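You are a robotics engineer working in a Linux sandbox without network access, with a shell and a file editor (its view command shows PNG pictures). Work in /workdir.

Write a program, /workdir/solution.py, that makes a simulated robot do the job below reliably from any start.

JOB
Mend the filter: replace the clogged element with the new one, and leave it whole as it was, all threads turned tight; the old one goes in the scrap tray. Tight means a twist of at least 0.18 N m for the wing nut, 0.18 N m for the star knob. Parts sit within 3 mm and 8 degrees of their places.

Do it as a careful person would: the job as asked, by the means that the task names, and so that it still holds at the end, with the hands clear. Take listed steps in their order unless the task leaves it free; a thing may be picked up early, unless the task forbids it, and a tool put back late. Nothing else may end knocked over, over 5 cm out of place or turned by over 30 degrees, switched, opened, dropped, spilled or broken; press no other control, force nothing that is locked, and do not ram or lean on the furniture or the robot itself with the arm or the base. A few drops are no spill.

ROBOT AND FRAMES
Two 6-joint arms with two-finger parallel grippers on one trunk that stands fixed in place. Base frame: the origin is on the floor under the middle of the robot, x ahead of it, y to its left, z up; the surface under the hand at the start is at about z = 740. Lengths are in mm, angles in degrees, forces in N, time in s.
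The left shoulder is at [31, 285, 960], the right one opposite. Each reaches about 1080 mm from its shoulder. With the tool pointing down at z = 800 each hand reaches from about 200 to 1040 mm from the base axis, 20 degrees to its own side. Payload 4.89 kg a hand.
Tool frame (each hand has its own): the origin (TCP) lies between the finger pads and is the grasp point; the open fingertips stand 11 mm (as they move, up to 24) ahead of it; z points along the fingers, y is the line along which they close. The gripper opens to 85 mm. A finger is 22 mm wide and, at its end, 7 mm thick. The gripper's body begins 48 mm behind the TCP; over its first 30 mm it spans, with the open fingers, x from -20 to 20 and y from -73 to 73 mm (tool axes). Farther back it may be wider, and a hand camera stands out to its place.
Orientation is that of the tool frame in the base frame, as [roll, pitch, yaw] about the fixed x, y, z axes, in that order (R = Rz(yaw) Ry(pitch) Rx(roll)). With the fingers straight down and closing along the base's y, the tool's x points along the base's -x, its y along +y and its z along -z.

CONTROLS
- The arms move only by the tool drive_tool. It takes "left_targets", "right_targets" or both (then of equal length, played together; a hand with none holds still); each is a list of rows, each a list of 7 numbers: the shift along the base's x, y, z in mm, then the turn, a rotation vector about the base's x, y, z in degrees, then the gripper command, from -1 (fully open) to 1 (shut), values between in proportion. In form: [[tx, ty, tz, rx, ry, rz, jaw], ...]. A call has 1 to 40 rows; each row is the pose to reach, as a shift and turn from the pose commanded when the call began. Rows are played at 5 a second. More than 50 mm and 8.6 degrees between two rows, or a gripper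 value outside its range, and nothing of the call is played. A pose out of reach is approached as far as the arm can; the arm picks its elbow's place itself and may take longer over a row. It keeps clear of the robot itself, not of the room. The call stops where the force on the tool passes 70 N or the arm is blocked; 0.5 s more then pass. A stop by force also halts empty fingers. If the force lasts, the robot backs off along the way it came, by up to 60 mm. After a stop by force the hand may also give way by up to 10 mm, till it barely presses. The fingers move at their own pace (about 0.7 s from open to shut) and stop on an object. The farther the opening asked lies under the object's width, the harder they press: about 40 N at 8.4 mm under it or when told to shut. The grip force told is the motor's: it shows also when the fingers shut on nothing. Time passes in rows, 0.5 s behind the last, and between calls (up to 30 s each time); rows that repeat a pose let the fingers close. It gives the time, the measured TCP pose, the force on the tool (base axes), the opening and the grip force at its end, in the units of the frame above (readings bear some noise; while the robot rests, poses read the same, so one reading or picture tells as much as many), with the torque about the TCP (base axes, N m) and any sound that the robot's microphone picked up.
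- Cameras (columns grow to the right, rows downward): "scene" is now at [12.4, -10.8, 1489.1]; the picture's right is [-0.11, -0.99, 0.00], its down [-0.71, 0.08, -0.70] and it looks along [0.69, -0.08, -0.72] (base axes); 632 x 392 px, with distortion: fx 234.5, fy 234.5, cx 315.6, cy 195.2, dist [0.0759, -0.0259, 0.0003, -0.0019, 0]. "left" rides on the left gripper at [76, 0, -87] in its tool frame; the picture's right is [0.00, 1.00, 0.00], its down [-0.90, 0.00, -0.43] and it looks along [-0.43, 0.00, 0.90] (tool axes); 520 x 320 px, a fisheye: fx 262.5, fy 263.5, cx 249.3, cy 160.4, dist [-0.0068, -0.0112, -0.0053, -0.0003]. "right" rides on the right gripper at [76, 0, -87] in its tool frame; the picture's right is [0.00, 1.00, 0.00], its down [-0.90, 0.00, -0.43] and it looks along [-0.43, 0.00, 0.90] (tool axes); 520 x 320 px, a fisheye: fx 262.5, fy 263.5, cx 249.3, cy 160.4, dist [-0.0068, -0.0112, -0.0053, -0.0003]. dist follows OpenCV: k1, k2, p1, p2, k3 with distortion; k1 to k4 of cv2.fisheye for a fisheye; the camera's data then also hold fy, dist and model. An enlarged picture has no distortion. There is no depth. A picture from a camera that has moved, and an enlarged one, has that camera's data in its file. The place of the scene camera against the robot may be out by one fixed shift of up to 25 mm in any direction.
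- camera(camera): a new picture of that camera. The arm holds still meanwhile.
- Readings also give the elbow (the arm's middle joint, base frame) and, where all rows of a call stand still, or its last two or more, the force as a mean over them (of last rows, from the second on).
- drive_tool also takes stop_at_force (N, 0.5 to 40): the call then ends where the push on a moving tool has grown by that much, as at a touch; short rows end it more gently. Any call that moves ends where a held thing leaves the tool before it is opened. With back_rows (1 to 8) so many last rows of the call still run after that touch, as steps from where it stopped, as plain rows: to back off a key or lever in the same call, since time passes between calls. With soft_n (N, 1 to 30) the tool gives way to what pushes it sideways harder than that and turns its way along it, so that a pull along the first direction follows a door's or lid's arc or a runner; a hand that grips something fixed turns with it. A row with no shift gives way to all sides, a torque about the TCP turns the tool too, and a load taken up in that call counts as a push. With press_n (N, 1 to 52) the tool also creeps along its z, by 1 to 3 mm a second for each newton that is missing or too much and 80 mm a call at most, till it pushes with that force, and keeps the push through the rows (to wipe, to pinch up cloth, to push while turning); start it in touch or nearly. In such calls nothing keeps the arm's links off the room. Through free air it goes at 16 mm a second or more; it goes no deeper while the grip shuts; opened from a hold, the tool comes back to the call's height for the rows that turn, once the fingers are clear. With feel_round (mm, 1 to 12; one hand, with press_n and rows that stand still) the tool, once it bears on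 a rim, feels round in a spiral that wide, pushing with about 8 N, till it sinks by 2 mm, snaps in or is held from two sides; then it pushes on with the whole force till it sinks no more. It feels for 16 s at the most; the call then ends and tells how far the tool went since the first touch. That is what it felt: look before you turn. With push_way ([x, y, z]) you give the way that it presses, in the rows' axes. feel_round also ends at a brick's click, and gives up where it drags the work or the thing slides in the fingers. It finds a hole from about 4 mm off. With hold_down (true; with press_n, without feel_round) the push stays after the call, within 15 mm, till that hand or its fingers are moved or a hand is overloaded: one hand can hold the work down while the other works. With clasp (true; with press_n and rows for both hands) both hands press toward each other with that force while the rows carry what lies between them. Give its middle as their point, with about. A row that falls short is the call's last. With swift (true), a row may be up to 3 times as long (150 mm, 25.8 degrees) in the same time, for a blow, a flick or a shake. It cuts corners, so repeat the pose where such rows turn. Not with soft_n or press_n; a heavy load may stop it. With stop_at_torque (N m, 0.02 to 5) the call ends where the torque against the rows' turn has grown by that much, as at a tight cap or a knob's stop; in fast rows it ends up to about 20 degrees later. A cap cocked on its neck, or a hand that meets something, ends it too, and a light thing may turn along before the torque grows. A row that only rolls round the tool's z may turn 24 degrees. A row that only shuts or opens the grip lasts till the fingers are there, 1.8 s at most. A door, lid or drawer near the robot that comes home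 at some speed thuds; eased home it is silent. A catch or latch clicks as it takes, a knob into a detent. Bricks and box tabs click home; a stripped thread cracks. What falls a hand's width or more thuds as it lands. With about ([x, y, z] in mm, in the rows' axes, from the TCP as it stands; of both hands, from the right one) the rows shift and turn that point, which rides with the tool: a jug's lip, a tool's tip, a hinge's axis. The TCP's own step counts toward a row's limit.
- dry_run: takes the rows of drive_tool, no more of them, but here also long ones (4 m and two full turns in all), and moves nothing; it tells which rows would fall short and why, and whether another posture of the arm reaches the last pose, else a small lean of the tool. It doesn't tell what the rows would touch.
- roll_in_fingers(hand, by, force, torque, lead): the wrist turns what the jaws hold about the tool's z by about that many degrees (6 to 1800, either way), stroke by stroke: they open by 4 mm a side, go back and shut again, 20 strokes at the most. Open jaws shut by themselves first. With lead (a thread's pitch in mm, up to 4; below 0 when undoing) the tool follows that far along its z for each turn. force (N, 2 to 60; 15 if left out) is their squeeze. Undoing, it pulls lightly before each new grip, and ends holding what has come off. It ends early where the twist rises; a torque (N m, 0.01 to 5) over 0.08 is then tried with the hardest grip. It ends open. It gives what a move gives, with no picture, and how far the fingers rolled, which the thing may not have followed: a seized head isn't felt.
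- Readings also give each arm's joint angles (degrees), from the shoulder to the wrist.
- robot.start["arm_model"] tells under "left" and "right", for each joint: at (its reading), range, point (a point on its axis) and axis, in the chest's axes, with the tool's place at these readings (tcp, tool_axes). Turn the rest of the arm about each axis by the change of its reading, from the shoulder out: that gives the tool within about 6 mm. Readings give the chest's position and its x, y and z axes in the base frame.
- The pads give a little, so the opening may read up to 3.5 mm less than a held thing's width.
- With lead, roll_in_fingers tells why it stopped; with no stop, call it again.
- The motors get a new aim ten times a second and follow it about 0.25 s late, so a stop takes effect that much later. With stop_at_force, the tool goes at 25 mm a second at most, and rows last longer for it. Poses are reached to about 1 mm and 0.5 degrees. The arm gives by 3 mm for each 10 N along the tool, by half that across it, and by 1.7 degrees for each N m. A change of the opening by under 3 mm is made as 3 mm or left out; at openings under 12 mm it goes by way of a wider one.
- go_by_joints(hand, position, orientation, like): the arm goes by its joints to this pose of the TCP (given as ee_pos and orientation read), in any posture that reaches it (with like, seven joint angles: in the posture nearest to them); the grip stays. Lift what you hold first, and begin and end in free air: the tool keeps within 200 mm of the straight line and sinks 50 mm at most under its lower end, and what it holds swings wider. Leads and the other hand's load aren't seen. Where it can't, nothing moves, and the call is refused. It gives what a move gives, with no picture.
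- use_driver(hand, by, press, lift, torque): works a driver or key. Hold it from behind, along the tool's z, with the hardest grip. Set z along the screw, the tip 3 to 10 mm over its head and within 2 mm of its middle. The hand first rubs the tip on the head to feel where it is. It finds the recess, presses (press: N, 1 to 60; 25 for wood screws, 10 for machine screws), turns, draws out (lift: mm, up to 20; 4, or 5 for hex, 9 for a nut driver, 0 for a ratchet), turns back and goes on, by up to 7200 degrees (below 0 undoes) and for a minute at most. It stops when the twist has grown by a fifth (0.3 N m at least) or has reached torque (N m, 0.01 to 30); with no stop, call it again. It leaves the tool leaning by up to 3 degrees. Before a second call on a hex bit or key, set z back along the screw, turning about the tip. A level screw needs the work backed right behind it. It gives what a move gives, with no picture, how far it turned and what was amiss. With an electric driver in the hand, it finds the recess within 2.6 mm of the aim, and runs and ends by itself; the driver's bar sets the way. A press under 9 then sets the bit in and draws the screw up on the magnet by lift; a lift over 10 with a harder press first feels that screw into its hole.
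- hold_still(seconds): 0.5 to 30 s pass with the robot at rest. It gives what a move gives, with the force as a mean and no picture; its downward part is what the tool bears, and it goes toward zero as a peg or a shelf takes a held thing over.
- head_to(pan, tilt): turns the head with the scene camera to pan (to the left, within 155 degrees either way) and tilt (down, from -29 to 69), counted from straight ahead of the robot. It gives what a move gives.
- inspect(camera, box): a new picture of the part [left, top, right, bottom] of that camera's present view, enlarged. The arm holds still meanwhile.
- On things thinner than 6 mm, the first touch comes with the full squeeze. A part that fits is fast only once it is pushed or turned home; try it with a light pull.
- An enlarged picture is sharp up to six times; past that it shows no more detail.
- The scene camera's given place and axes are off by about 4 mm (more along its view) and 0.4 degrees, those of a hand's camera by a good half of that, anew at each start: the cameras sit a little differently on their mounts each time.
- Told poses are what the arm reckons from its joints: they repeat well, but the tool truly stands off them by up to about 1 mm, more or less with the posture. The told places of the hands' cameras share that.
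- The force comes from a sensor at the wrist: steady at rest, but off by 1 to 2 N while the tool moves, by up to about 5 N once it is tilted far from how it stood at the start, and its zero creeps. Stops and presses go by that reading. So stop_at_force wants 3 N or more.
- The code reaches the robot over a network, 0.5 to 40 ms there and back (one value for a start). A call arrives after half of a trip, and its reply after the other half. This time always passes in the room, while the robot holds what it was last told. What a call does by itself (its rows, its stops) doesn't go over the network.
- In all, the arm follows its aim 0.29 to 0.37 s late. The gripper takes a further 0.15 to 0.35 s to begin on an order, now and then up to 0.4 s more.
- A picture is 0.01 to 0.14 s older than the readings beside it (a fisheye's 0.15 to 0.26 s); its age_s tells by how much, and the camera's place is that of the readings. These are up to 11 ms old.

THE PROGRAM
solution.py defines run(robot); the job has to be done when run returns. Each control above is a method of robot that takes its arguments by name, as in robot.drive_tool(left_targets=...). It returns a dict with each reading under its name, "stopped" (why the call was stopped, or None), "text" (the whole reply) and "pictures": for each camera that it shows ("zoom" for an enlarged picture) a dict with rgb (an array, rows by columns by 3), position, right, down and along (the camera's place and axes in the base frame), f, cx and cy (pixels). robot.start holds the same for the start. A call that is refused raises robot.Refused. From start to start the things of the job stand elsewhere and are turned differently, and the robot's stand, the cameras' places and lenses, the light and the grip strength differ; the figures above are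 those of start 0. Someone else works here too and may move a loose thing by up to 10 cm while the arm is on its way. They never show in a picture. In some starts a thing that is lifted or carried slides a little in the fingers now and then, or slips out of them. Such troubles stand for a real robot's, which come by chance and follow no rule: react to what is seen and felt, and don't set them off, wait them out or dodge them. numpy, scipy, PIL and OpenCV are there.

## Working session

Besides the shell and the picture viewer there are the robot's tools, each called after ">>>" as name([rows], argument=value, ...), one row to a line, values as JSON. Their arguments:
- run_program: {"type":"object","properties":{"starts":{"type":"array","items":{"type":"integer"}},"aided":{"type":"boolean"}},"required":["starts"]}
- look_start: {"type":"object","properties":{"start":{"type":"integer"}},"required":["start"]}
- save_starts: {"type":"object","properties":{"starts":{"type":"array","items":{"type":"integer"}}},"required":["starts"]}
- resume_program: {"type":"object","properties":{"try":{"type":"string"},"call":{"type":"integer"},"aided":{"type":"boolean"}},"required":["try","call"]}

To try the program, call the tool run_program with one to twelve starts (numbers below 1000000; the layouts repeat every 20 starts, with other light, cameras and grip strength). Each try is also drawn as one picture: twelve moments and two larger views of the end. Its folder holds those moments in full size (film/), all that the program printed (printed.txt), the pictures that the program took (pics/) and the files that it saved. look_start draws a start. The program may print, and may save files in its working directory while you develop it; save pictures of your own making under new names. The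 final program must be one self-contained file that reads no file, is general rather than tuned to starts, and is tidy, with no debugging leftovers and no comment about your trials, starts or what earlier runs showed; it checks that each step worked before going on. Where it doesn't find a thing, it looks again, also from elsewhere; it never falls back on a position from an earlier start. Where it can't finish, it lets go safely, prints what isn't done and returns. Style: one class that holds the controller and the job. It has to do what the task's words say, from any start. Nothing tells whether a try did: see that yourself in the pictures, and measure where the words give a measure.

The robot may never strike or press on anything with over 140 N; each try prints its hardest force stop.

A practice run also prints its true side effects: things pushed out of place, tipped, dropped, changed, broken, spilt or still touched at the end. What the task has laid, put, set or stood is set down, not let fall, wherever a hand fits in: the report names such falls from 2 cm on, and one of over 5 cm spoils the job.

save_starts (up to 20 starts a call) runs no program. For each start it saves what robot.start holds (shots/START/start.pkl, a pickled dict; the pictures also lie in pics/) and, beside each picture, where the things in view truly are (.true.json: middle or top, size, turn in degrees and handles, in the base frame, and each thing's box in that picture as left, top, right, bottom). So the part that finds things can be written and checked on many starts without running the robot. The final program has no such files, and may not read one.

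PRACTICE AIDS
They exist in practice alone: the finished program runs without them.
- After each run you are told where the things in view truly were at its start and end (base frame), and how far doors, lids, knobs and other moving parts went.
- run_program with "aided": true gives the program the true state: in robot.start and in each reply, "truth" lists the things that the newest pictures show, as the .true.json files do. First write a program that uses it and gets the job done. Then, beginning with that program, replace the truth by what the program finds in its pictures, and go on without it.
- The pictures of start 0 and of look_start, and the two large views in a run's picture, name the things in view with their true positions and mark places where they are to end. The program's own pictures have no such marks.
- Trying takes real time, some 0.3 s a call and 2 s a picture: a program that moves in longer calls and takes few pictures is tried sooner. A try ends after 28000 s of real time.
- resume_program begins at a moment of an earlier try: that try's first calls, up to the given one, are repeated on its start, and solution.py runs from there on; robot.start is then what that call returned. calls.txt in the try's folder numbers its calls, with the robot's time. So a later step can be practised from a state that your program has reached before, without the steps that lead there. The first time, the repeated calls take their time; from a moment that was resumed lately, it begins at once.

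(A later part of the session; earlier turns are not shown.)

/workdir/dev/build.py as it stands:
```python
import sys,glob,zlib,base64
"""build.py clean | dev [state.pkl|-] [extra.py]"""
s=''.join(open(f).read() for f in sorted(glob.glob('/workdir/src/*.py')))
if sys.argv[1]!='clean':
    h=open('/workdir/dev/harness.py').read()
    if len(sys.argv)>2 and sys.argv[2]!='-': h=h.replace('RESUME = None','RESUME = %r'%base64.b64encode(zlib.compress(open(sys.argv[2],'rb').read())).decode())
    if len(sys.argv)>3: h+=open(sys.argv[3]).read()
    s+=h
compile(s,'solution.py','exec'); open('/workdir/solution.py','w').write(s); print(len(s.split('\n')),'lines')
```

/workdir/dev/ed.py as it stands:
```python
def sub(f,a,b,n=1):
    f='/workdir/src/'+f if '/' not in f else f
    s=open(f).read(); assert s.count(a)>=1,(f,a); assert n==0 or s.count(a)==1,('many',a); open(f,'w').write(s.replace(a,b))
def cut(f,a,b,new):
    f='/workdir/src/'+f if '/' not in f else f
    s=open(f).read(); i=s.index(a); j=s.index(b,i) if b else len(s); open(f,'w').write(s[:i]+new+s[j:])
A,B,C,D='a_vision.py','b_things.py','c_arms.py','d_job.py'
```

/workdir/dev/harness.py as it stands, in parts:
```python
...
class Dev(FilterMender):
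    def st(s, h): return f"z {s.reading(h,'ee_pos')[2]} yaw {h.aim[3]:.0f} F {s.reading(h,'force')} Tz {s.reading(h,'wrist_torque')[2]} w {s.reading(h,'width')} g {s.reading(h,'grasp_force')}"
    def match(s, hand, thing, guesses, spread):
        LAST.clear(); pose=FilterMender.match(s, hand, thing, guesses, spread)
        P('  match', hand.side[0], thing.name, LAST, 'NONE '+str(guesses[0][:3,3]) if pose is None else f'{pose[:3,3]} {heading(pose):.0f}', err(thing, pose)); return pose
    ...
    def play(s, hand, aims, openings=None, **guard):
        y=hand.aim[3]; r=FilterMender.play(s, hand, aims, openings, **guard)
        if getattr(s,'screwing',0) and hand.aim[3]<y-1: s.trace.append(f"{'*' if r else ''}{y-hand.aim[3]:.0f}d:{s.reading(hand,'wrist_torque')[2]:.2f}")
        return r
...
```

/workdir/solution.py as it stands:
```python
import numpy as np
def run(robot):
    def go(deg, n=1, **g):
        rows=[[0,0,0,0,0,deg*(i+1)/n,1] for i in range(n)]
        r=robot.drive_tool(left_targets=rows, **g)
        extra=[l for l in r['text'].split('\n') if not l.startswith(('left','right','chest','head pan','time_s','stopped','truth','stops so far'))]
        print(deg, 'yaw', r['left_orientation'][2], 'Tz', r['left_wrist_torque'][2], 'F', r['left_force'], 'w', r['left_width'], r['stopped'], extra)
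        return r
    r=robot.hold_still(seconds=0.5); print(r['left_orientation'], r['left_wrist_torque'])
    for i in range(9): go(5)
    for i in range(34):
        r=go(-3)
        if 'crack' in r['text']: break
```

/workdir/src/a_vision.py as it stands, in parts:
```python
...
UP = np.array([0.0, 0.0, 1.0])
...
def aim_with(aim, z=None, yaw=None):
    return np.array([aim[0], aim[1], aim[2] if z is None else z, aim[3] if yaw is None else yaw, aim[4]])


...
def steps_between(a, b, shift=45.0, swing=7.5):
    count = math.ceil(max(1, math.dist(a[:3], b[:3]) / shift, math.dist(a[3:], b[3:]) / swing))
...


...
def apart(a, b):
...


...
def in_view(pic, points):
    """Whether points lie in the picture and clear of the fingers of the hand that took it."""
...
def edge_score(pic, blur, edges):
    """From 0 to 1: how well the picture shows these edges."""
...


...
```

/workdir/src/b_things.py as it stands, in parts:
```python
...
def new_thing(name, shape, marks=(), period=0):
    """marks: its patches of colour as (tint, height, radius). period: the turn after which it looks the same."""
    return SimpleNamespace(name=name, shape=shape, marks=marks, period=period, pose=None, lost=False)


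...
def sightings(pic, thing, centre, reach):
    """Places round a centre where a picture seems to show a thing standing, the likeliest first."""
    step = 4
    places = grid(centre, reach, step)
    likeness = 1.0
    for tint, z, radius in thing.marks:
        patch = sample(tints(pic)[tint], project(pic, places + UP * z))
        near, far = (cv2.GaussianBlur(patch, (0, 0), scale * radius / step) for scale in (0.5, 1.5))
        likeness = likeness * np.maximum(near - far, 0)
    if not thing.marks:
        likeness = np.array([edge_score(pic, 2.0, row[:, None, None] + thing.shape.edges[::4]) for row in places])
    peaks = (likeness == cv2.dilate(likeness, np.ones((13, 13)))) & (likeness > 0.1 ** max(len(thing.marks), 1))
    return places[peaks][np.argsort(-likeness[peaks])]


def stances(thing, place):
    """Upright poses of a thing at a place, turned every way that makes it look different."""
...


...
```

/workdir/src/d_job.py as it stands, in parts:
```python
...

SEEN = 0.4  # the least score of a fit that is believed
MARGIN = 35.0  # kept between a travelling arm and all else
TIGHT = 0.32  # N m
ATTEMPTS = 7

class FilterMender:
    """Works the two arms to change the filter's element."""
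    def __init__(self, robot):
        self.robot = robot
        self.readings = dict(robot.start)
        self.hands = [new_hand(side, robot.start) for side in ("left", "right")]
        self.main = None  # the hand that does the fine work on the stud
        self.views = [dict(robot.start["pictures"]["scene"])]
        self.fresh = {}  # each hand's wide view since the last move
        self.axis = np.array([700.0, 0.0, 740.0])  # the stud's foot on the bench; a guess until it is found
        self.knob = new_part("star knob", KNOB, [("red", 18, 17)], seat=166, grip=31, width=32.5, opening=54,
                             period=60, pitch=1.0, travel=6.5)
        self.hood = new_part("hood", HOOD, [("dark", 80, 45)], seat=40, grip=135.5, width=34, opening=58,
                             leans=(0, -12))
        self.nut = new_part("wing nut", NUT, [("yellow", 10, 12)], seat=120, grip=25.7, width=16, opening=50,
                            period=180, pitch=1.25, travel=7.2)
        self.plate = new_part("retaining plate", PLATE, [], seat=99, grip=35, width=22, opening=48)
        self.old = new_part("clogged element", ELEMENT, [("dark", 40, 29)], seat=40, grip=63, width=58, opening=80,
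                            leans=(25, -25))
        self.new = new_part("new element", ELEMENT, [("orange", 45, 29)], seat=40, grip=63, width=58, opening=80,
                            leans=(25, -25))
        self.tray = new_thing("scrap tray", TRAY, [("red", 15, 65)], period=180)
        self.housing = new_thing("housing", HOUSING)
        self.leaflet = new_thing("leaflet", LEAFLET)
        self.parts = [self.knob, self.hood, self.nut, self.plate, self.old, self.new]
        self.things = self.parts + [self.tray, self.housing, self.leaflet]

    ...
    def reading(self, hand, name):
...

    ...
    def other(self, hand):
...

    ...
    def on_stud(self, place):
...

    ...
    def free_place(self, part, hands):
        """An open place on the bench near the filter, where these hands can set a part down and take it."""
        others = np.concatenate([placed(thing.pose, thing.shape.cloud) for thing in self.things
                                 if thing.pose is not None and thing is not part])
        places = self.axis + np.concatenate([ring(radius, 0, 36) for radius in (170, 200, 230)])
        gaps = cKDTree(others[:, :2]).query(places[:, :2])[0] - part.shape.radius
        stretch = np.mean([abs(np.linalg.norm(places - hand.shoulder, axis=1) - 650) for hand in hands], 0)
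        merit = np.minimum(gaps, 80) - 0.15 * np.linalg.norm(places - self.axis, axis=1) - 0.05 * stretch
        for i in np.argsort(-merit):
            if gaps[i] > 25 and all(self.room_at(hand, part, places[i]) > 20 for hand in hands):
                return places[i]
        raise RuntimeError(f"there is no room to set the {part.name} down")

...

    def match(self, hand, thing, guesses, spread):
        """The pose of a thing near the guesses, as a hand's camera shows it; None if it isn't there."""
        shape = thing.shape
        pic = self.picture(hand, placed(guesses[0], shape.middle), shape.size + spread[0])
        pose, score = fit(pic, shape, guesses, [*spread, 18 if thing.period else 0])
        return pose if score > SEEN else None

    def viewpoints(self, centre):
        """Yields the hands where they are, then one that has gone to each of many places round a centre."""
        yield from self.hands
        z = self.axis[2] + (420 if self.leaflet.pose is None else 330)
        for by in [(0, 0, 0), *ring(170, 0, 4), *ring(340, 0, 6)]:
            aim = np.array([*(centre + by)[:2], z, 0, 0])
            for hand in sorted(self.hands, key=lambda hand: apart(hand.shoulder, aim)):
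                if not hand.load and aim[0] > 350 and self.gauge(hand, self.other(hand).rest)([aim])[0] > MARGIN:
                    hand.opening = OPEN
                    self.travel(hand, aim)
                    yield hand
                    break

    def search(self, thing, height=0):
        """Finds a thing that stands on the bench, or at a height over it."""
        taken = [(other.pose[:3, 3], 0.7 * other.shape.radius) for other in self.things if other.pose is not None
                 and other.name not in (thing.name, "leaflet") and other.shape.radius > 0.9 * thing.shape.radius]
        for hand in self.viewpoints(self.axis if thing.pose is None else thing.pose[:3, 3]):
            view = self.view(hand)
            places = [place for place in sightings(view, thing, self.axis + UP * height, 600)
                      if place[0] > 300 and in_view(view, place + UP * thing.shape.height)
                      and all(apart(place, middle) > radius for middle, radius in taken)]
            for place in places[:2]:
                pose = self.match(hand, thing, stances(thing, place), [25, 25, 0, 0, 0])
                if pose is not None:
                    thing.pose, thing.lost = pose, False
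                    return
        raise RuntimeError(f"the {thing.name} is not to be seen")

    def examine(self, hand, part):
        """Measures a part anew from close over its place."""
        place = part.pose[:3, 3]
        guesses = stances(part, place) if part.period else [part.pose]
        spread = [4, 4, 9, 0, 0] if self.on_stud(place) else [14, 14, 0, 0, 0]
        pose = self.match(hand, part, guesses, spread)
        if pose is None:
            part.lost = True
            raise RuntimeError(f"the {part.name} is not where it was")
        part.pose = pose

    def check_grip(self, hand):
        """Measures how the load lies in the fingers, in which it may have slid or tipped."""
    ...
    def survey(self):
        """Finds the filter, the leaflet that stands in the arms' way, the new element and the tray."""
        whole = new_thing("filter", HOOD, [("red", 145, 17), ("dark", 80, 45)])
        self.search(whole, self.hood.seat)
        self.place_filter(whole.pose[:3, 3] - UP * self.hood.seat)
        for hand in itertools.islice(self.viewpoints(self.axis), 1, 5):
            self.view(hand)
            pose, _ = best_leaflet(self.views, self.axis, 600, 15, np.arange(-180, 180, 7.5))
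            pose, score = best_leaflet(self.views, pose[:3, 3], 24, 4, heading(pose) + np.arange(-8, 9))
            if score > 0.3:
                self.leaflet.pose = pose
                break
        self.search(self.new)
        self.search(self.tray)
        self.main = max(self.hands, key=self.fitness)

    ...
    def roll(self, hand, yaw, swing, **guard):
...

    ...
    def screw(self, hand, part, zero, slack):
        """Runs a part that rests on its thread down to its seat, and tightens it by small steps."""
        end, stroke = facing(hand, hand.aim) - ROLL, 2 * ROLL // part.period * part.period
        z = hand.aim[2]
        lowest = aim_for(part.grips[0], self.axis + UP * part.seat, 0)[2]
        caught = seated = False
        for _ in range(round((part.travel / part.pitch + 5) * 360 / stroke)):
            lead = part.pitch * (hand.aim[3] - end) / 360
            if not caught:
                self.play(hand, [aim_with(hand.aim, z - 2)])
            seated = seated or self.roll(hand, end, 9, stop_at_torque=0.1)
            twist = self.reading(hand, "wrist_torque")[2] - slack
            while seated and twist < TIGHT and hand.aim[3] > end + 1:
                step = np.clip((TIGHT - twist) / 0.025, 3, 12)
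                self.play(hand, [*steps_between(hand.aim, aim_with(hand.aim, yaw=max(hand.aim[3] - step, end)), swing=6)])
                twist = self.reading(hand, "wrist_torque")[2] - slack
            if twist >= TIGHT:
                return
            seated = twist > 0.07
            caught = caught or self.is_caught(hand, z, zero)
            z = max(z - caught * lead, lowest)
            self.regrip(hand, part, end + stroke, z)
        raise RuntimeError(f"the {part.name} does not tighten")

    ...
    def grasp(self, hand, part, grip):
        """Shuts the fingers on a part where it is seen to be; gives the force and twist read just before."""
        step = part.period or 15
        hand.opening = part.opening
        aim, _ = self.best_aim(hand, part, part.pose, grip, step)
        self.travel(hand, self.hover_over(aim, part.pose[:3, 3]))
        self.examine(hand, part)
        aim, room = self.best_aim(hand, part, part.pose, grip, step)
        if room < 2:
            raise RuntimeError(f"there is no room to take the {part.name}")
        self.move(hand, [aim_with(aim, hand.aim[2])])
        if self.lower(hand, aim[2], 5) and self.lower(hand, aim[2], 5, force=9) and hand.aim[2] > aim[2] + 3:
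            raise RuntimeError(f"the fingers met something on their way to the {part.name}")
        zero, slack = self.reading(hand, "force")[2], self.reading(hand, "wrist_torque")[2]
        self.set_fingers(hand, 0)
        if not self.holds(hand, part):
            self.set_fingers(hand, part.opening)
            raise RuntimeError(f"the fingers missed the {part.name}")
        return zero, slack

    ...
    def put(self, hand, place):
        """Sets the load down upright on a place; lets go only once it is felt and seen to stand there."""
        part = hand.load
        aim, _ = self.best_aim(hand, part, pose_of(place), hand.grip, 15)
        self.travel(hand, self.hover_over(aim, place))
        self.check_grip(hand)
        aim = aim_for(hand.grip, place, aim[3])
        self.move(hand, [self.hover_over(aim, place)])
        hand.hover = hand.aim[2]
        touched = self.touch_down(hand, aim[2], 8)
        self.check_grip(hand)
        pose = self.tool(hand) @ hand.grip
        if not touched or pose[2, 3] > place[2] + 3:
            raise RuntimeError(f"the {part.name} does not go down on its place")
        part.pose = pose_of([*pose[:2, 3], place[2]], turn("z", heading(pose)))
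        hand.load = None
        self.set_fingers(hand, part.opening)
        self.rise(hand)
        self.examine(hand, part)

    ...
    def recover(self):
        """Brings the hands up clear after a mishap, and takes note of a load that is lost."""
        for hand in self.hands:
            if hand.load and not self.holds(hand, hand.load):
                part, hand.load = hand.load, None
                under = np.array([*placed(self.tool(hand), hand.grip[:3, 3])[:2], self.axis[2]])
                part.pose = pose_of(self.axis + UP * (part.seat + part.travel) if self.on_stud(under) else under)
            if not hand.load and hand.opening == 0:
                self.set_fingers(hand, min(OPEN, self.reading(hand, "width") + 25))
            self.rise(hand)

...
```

```bash
cd /workdir && cat > /tmp/e.py <<'EOF'
import sys; sys.path.insert(0,'/workdir/dev')
from ed import *
sub(B,'''    """marks: its patches of colour as (tint, height, radius). period: the turn after which it looks the same."""
    return SimpleNamespace(name=name, shape=shape, marks=marks, period=period, pose=None, lost=False)''',
'''    """marks: its patches of colour as (tint, height, radius). period: the turn after which it looks the same."""
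    return SimpleNamespace(name=name, shape=shape, marks=marks, period=period, pose=None, lost=False, missed_at=[])''')
sub(B,'''        likeness = np.array([edge_score(pic, 2.0, row[:, None, None] + thing.shape.edges[::4]) for row in places])
''','''        blur = max(2, round(3 * pic["f"] / (pic["position"][2] - centre[2])))
        likeness = np.array([edge_score(pic, blur, row[:, None, None] + thing.shape.edges[::4]) for row in places])
''')
sub(D,'''SEEN = 0.4  # the least score of a fit that is believed
''','''SEEN = 0.4  # the least score of a fit that is believed where a thing is expected
FOUND = 0.48  # and anywhere else
''')
sub(D,'TIGHT = 0.32','TIGHT = 0.38')
sub(D,'ATTEMPTS = 7','ATTEMPTS = 9')
sub(D,'''        self.fresh = {}  # each hand's wide view since the last move
''','''        self.fresh = {}  # each hand's wide view since the last move
        self.blocked = []  # places where a part did not go down
''')
sub(D,'''                                 if thing.pose is not None and thing is not part])
        places =''','''                                 if thing.pose is not None and thing is not part] + self.blocked)
        places =''')
sub(D,'def match(self, hand, thing, guesses, spread):','def match(self, hand, thing, guesses, spread, least=SEEN):')
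sub(D,'''        return pose if score > SEEN else None

    def viewpoints''','''        return pose if score > least else None

    def viewpoints''')
sub(D,'''        yield from self.hands
''','''        yield from sorted(self.hands, key=lambda hand: math.dist(hand.aim[:3], centre))
''')
cut(D,'    def search(self','    def examine(','''    def search(self, thing, height=0):
        """Finds a thing that stands on the bench, or at a height over it; first round its last place."""
        known = thing.pose is not None
        centre = thing.pose[:3, 3] if known else self.axis
        spread = max(25, thing.shape.radius / 2)
        taken = [(other.pose[:3, 3], 0.7 * other.shape.radius) for other in self.things if other.pose is not None
                 and other.name not in (thing.name, "leaflet") and other.shape.radius > 0.9 * thing.shape.radius]
        for hand in self.viewpoints(centre):
            view = self.view(hand)
            places = [place for place in sightings(view, thing, self.axis + UP * height, 600)
                      if place[0] > 300 and in_view(view, place + UP * thing.shape.height)
                      and all(apart(place, middle) > radius for middle, radius in taken)]
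            for place in sorted(places, key=lambda place: known and apart(place, centre) > 130)[:3]:
                pose = self.match(hand, thing, stances(thing, place), [spread, spread, 0, 0, 0], FOUND)
                if pose is not None and all(apart(pose[:3, 3], missed) > 10 for missed in thing.missed_at):
                    thing.pose, thing.lost = pose, False
                    return
        thing.missed_at = []
        raise RuntimeError(f"the {thing.name} is not to be seen")

''')
sub(D,'''            part.lost = True
            raise RuntimeError(f"the {part.name} is not where it was")
        part.pose = pose
''','''            part.lost = True
            part.missed_at.append(place)
            raise RuntimeError(f"the {part.name} is not where it was")
        part.pose, part.missed_at = pose, []
''')
sub(D,'''        for hand in itertools.islice(self.viewpoints(self.axis), 1, 5):
            self.view(hand)
''','''        for hand in self.hands:
            self.view(hand)
        for hand in itertools.islice(self.viewpoints(self.axis), 1, 5):
            self.view(hand)
''')
sub(D,'''                step = np.clip((TIGHT - twist) / 0.025, 3, 12)
                self.play(hand, [*steps_between(hand.aim, aim_with(hand.aim, yaw=max(hand.aim[3] - step, end)), swing=6)])
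''','''                self.roll(hand, max(hand.aim[3] - np.clip((TIGHT - twist) / 0.03, 3, 8), end), 8)
''')
sub(D,'''        zero, slack = self.reading(hand, "force")[2], self.reading(hand, "wrist_torque")[2]
''','''        place = part.pose[:3, 3]
        if not self.on_stud(place):
            self.examine(hand, part)
            if apart(part.pose[:3, 3], place) > 4:
                raise RuntimeError(f"the {part.name} has moved")
        zero, slack = self.reading(hand, "force")[2], self.reading(hand, "wrist_torque")[2]
''')
sub(D,'''        if not touched or pose[2, 3] > place[2] + 3:
''','''        if not touched or pose[2, 3] > place[2] + 3:
            self.blocked.append(place[None])
''')
sub('/workdir/dev/harness.py','''    def match(s, hand, thing, guesses, spread):
        LAST.clear(); pose=FilterMender.match(s, hand, thing, guesses, spread)''','''    def match(s, hand, thing, guesses, *a):
        LAST.clear(); pose=FilterMender.match(s, hand, thing, guesses, *a)''')
EOF
python3 /tmp/e.py && python3 dev/build.py dev runs/015_start0/state_176.pkl
```

```text
1141 lines
```

>>> resume_program(try="015_start0", call=176, aided=true)

```text
start 0: the program ran to its end; ended at 840 s after 140 calls; force stops 0; side effects: none; picture: runs/018_start0/film.png
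truly, at the start (base frame, mm): new element middle [643.0, -268.0, 772.0], turned 146.0 degrees; filter hood middle [620.0, -130.0, 843.0], turned -90.0 degrees; star knob middle [620.0, -130.0, 919.0], turned -90.0 degrees; scrap top [700.0, 230.0, 744.0], turned -90.0 degrees
truly, at the end (base frame, mm): new element middle [621.0, -131.0, 812.0], turned 146.0 degrees; filter hood middle [621.0, -130.0, 843.0], turned -90.0 degrees; star knob middle [620.0, -130.0, 919.0], turned -135.0 degrees; clogged element middle [699.0, 231.0, 776.0], turned 180.0 degrees; scrap top [700.0, 230.0, 744.0], turned -90.0 degrees
0d:0.02 180d:0.03 180d:0.03 180d:0.03 *31d:-0.03 8d:0.18 7d:0.18 7d:0.35 3d:0.36 3d:0.45 z 886.0 yaw -30 F [-1.6 -0.8  0.4] Tz 0.45 w 16.0 g 40.0
[255 647]   match r wing nut [0.61] [ 620.21 -128.39  860.04] -2 err [0.21 1.61 0.04] tilt 0 dyaw 1
done: fit the wing nut
[255 647] STEP install hood
[257 652]   match r hood [0.72] [392.82 -88.49 740.  ] -0 err [-0.18  1.51  0.  ] tilt 0
[260 657]   match r hood [0.65] [392.71 -88.35 740.  ] -0 err [-0.29  1.65  0.  ] tilt 0
[261 660]   grasp r hood [392.82 -88.49 875.5    0.     0.  ] z 875.5 yaw 0 F [ 0.4 -1.3  0.5] Tz 0.0 w 34.4 g 39.6
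[264 666]   grip hood [0.67, 0.51] True moved [-0.54  1.25  0.31] lean 0.3 foot [ 620.58 -127.4   933.38] err [ 0.8   1.6  -0.62] tilt 0
[267 678]   touch True -0.5 z 915.3 yaw -0 F [-0.2 -1.2 -2. ] Tz 0.01 w 34.4 g 40.3
[268 678]   grip hood [0.65, 0.49] True moved [ 0.04 -0.16  0.06] lean 0.3 foot [ 621.73 -129.1   779.43] err [ 0.4   1.01 -0.57] tilt 0
[271 684]   match r hood [0.73] [ 621.23 -129.22  779.5 ] -0 err [ 0.23  0.78 -0.5 ] tilt 0
done: fit the hood
[271 684] STEP install star knob
[273 688]   match r star knob [0.7] [491.53  24.38 740.  ] 0 err [0.53 1.38 0.  ] tilt 0 dyaw 0
[276 693]   match r star knob [0.71] [491.23  24.29 740.  ] 0 err [0.23 1.29 0.  ] tilt 0 dyaw 0
[277 695]   grasp r star knob [491.53  24.38 771.     0.28   0.  ] z 771.1 yaw 0 F [ 0.2 -1.1  1.2] Tz 0.01 w 33.2 g 40.2
[280 700]   grip star knob [0.71, 0.71] True moved [-0.8   1.46  0.58] lean -0.3 foot [ 621.55 -127.52  982.13] err [ 1.51  1.55 -0.87] tilt 1 dyaw 0
[282 707]   touch True -1.3 z 942.9 yaw 0 F [ 1.  -0.7  0.5] Tz 0.01 w 32.8 g 39.3
[283 707]   grip star knob [0.74, 0.74] True moved [-0.06  0.02 -0.28] lean -0.2 foot [ 620.98 -128.8   911.5 ] err [ 1.    1.29 -0.5 ] tilt 0 dyaw -0
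[286 712]   match r star knob [0.69] [ 620.63 -128.68  912.02] -1 err [0.63 1.32 0.02] tilt 0 dyaw -0
[288 714]   match r star knob [0.68] [ 620.83 -128.72  911.95] -1 err [ 0.83  1.28 -0.05] tilt 0 dyaw -0
[291 721]   grasp r star knob [ 620.83 -128.72  942.95   -1.12    0.  ] z 943.5 yaw -1 F [-0.1 -3.4  0.8] Tz 0.0 w 32.8 g 40.3
[311 831]   screw 151d:0.03 -8N 300d:0.04 300d:0.04 300d:0.03 300d:0.03 300d:0.02 300d:0.03 *211d:-0.16 8d:0.25 4d:0.33 3d:0.44 z 937.5 yaw -78 F [ 2.3 -1.   1.2] Tz 0.44 w 32.4 g 40.1
[314 834]   match r star knob [0.66] [ 620.31 -128.61  905.88] -15 err [ 0.31  1.39 -0.12] tilt 0 dyaw 0
done: fit the star knob
[314 834] STEP withdraw
The filter is mended.
[316 840] END
```

```bash
cd /workdir && cut -c1-200 runs/018_start0/printed.txt | head -30; ls runs | tail -5; grep -n "FOUND\|missed_at\|blocked" src/*.py
```

```text
done: find the things
done: measure the filter
done: take the star knob off
done: take the hood off
done: take the wing nut off
done: take the retaining plate off
done: put the clogged element in the tray
done: fit the new element
[177 430] STEP install retaining plate
[179 435]   match r retaining plate [0.73] [768.24  47.39 740.  ] -0 err [0.24 1.39 0.5 ] tilt 0
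[182 440]   match r retaining plate [0.05] NONE [768.24  47.39 740.  ] 
trouble: the retaining plate is not where it was
[185 442]   match r retaining plate [0.79] [689.71  73.54 740.  ] -0 err [0.71 0.54 0.5 ] tilt 0
[187 446]   match r retaining plate [0.73] [689.5   73.88 740.  ] -0 err [0.5  0.88 0.5 ] tilt 0
[190 451]   match r retaining plate [0.72] [689.28  74.35 740.  ] -0 err [0.28 1.35 0.5 ] tilt 0
[191 453]   grasp r retaining plate [689.5   73.88 775.   -30.     0.  ] z 775.3 yaw -30 F [ 0.3 -0.5  0. ] Tz 0.01 w 22.0 g 39.9
[194 459]   grip retaining plate [0.63, 0.63] True moved [-0.73  1.02  3.67] lean 0.2 foot [ 621.7  -128.54  930.73] err [0.7  1.46 0.23] tilt 0
[196 467]   touch True +0.4 z 878.4 yaw -30 F [-0.3 -0.1  1.2] Tz -0.01 w 21.6 g 40.0
[197 467]   grip retaining plate [0.57, 0.57] True moved [ 0.23 -0.19  0.22] lean 0.2 foot [ 620.83 -128.59  839.21] err [-0.18  1.33 -0.29] tilt 0
[200 472]   match r retaining plate [0.63] [ 620.65 -129.08  839.04] -0 err [-0.35  0.92  0.54] tilt 0
done: fit the retaining plate
[200 472] STEP install wing nut
[202 476]   match r wing nut [0.67] [ 520.53 -302.26  740.  ] 157 err [0.53 0.74 0.  ] tilt 0 dyaw 0
[205 482]   match r wing nut [0.67] [ 520.51 -301.93  740.  ] 157 err [0.51 1.07 0.  ] tilt 0 dyaw 0
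[206 484]   grasp r wing nut [ 520.53 -302.26  765.7   -22.69    0.  ] z 765.9 yaw -23 F [ 0.4 -0.9  0.5] Tz 0.01 w 16.0 g 39.9
[209 490]   grip wing nut [0.7, 0.69] True moved [-1.07  0.66  0.12] lean -0.1 foot [ 621.65 -128.11  937.17] err [ 0.6   0.95 -0.83] tilt 1 dyaw -0
[211 498]   touch True -0.0 z 893.2 yaw 1 F [ 0.  -0.7  0.7] Tz 0.01 w 16.0 g 39.9
[212 498]   grip wing nut [0.57, 0.58] True moved [ 0.47 -0.2  -0.08] lean -0.1 foot [ 620.34 -128.66  867.26] err [0.38 1.37 0.26] tilt 0 dyaw 0
[215 502]   match r wing nut [0.58] [ 620.13 -128.45  867.75] 0 err [0.13 1.55 0.75] tilt 0 dyaw 0
[217 505]   match r wing nut [0.59] [ 620.24 -128.74  867.62] 0 err [0.24 1.26 0.62] tilt 0 dyaw 0
015_start0
015_start14
016_start14
017_start14
018_start0
src/b_things.py:38:    return SimpleNamespace(name=name, shape=shape, marks=marks, period=period, pose=None, lost=False, missed_at=[])
src/d_job.py:6:FOUND = 0.48  # and anywhere else
src/d_job.py:22:        self.blocked = []  # places where a part did not go down
src/d_job.py:178:                                 if thing.pose is not None and thing is not part] + self.blocked)
src/d_job.py:243:                pose = self.match(hand, thing, stances(thing, place), [spread, spread, 0, 0, 0], FOUND)
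src/d_job.py:244:                if pose is not None and all(apart(pose[:3, 3], missed) > 10 for missed in thing.missed_at):
src/d_job.py:247:        thing.missed_at = []
src/d_job.py:258:            part.missed_at.append(place)
src/d_job.py:260:        part.pose, part.missed_at = pose, []
src/d_job.py:455:            self.blocked.append(place[None])
```

```bash
cd /workdir && python3 dev/build.py dev && cat > dev/sumry.py <<'EOF'
import sys,glob,re
for d in sorted(sum([glob.glob('/workdir/runs/%s_*'%a) for a in sys.argv[1:]],[]),key=lambda d:(d.split('_start')[0],int(d.split('start')[-1]))):
    L=open(d+'/printed.txt').read().split('\n')
    sc=[float(x) for l in L if ' match ' in l and 'NONE' not in l for x in re.findall(r'\[(0\.\d+)\]',l)]
    print('==',d.split('/')[-1],[l for l in L if ' main ' in l][:1],'min match',min(sc) if sc else None,L[-2:] if len(L)>2 else L)
    for l in L:
        m=re.search(r'moved \[\s*(\S+)\s+(\S+)\s+([^\s\]]+)\s*\]',l)
        big=m and max(abs(float(v)) for v in m.groups())>3.5
        if big or any(k in l for k in('trouble','not done','STOP','NOTE','NONE','False','Traceback','Error')): print('   ',l[:190])
EOF
```

```text
1141 lines
```

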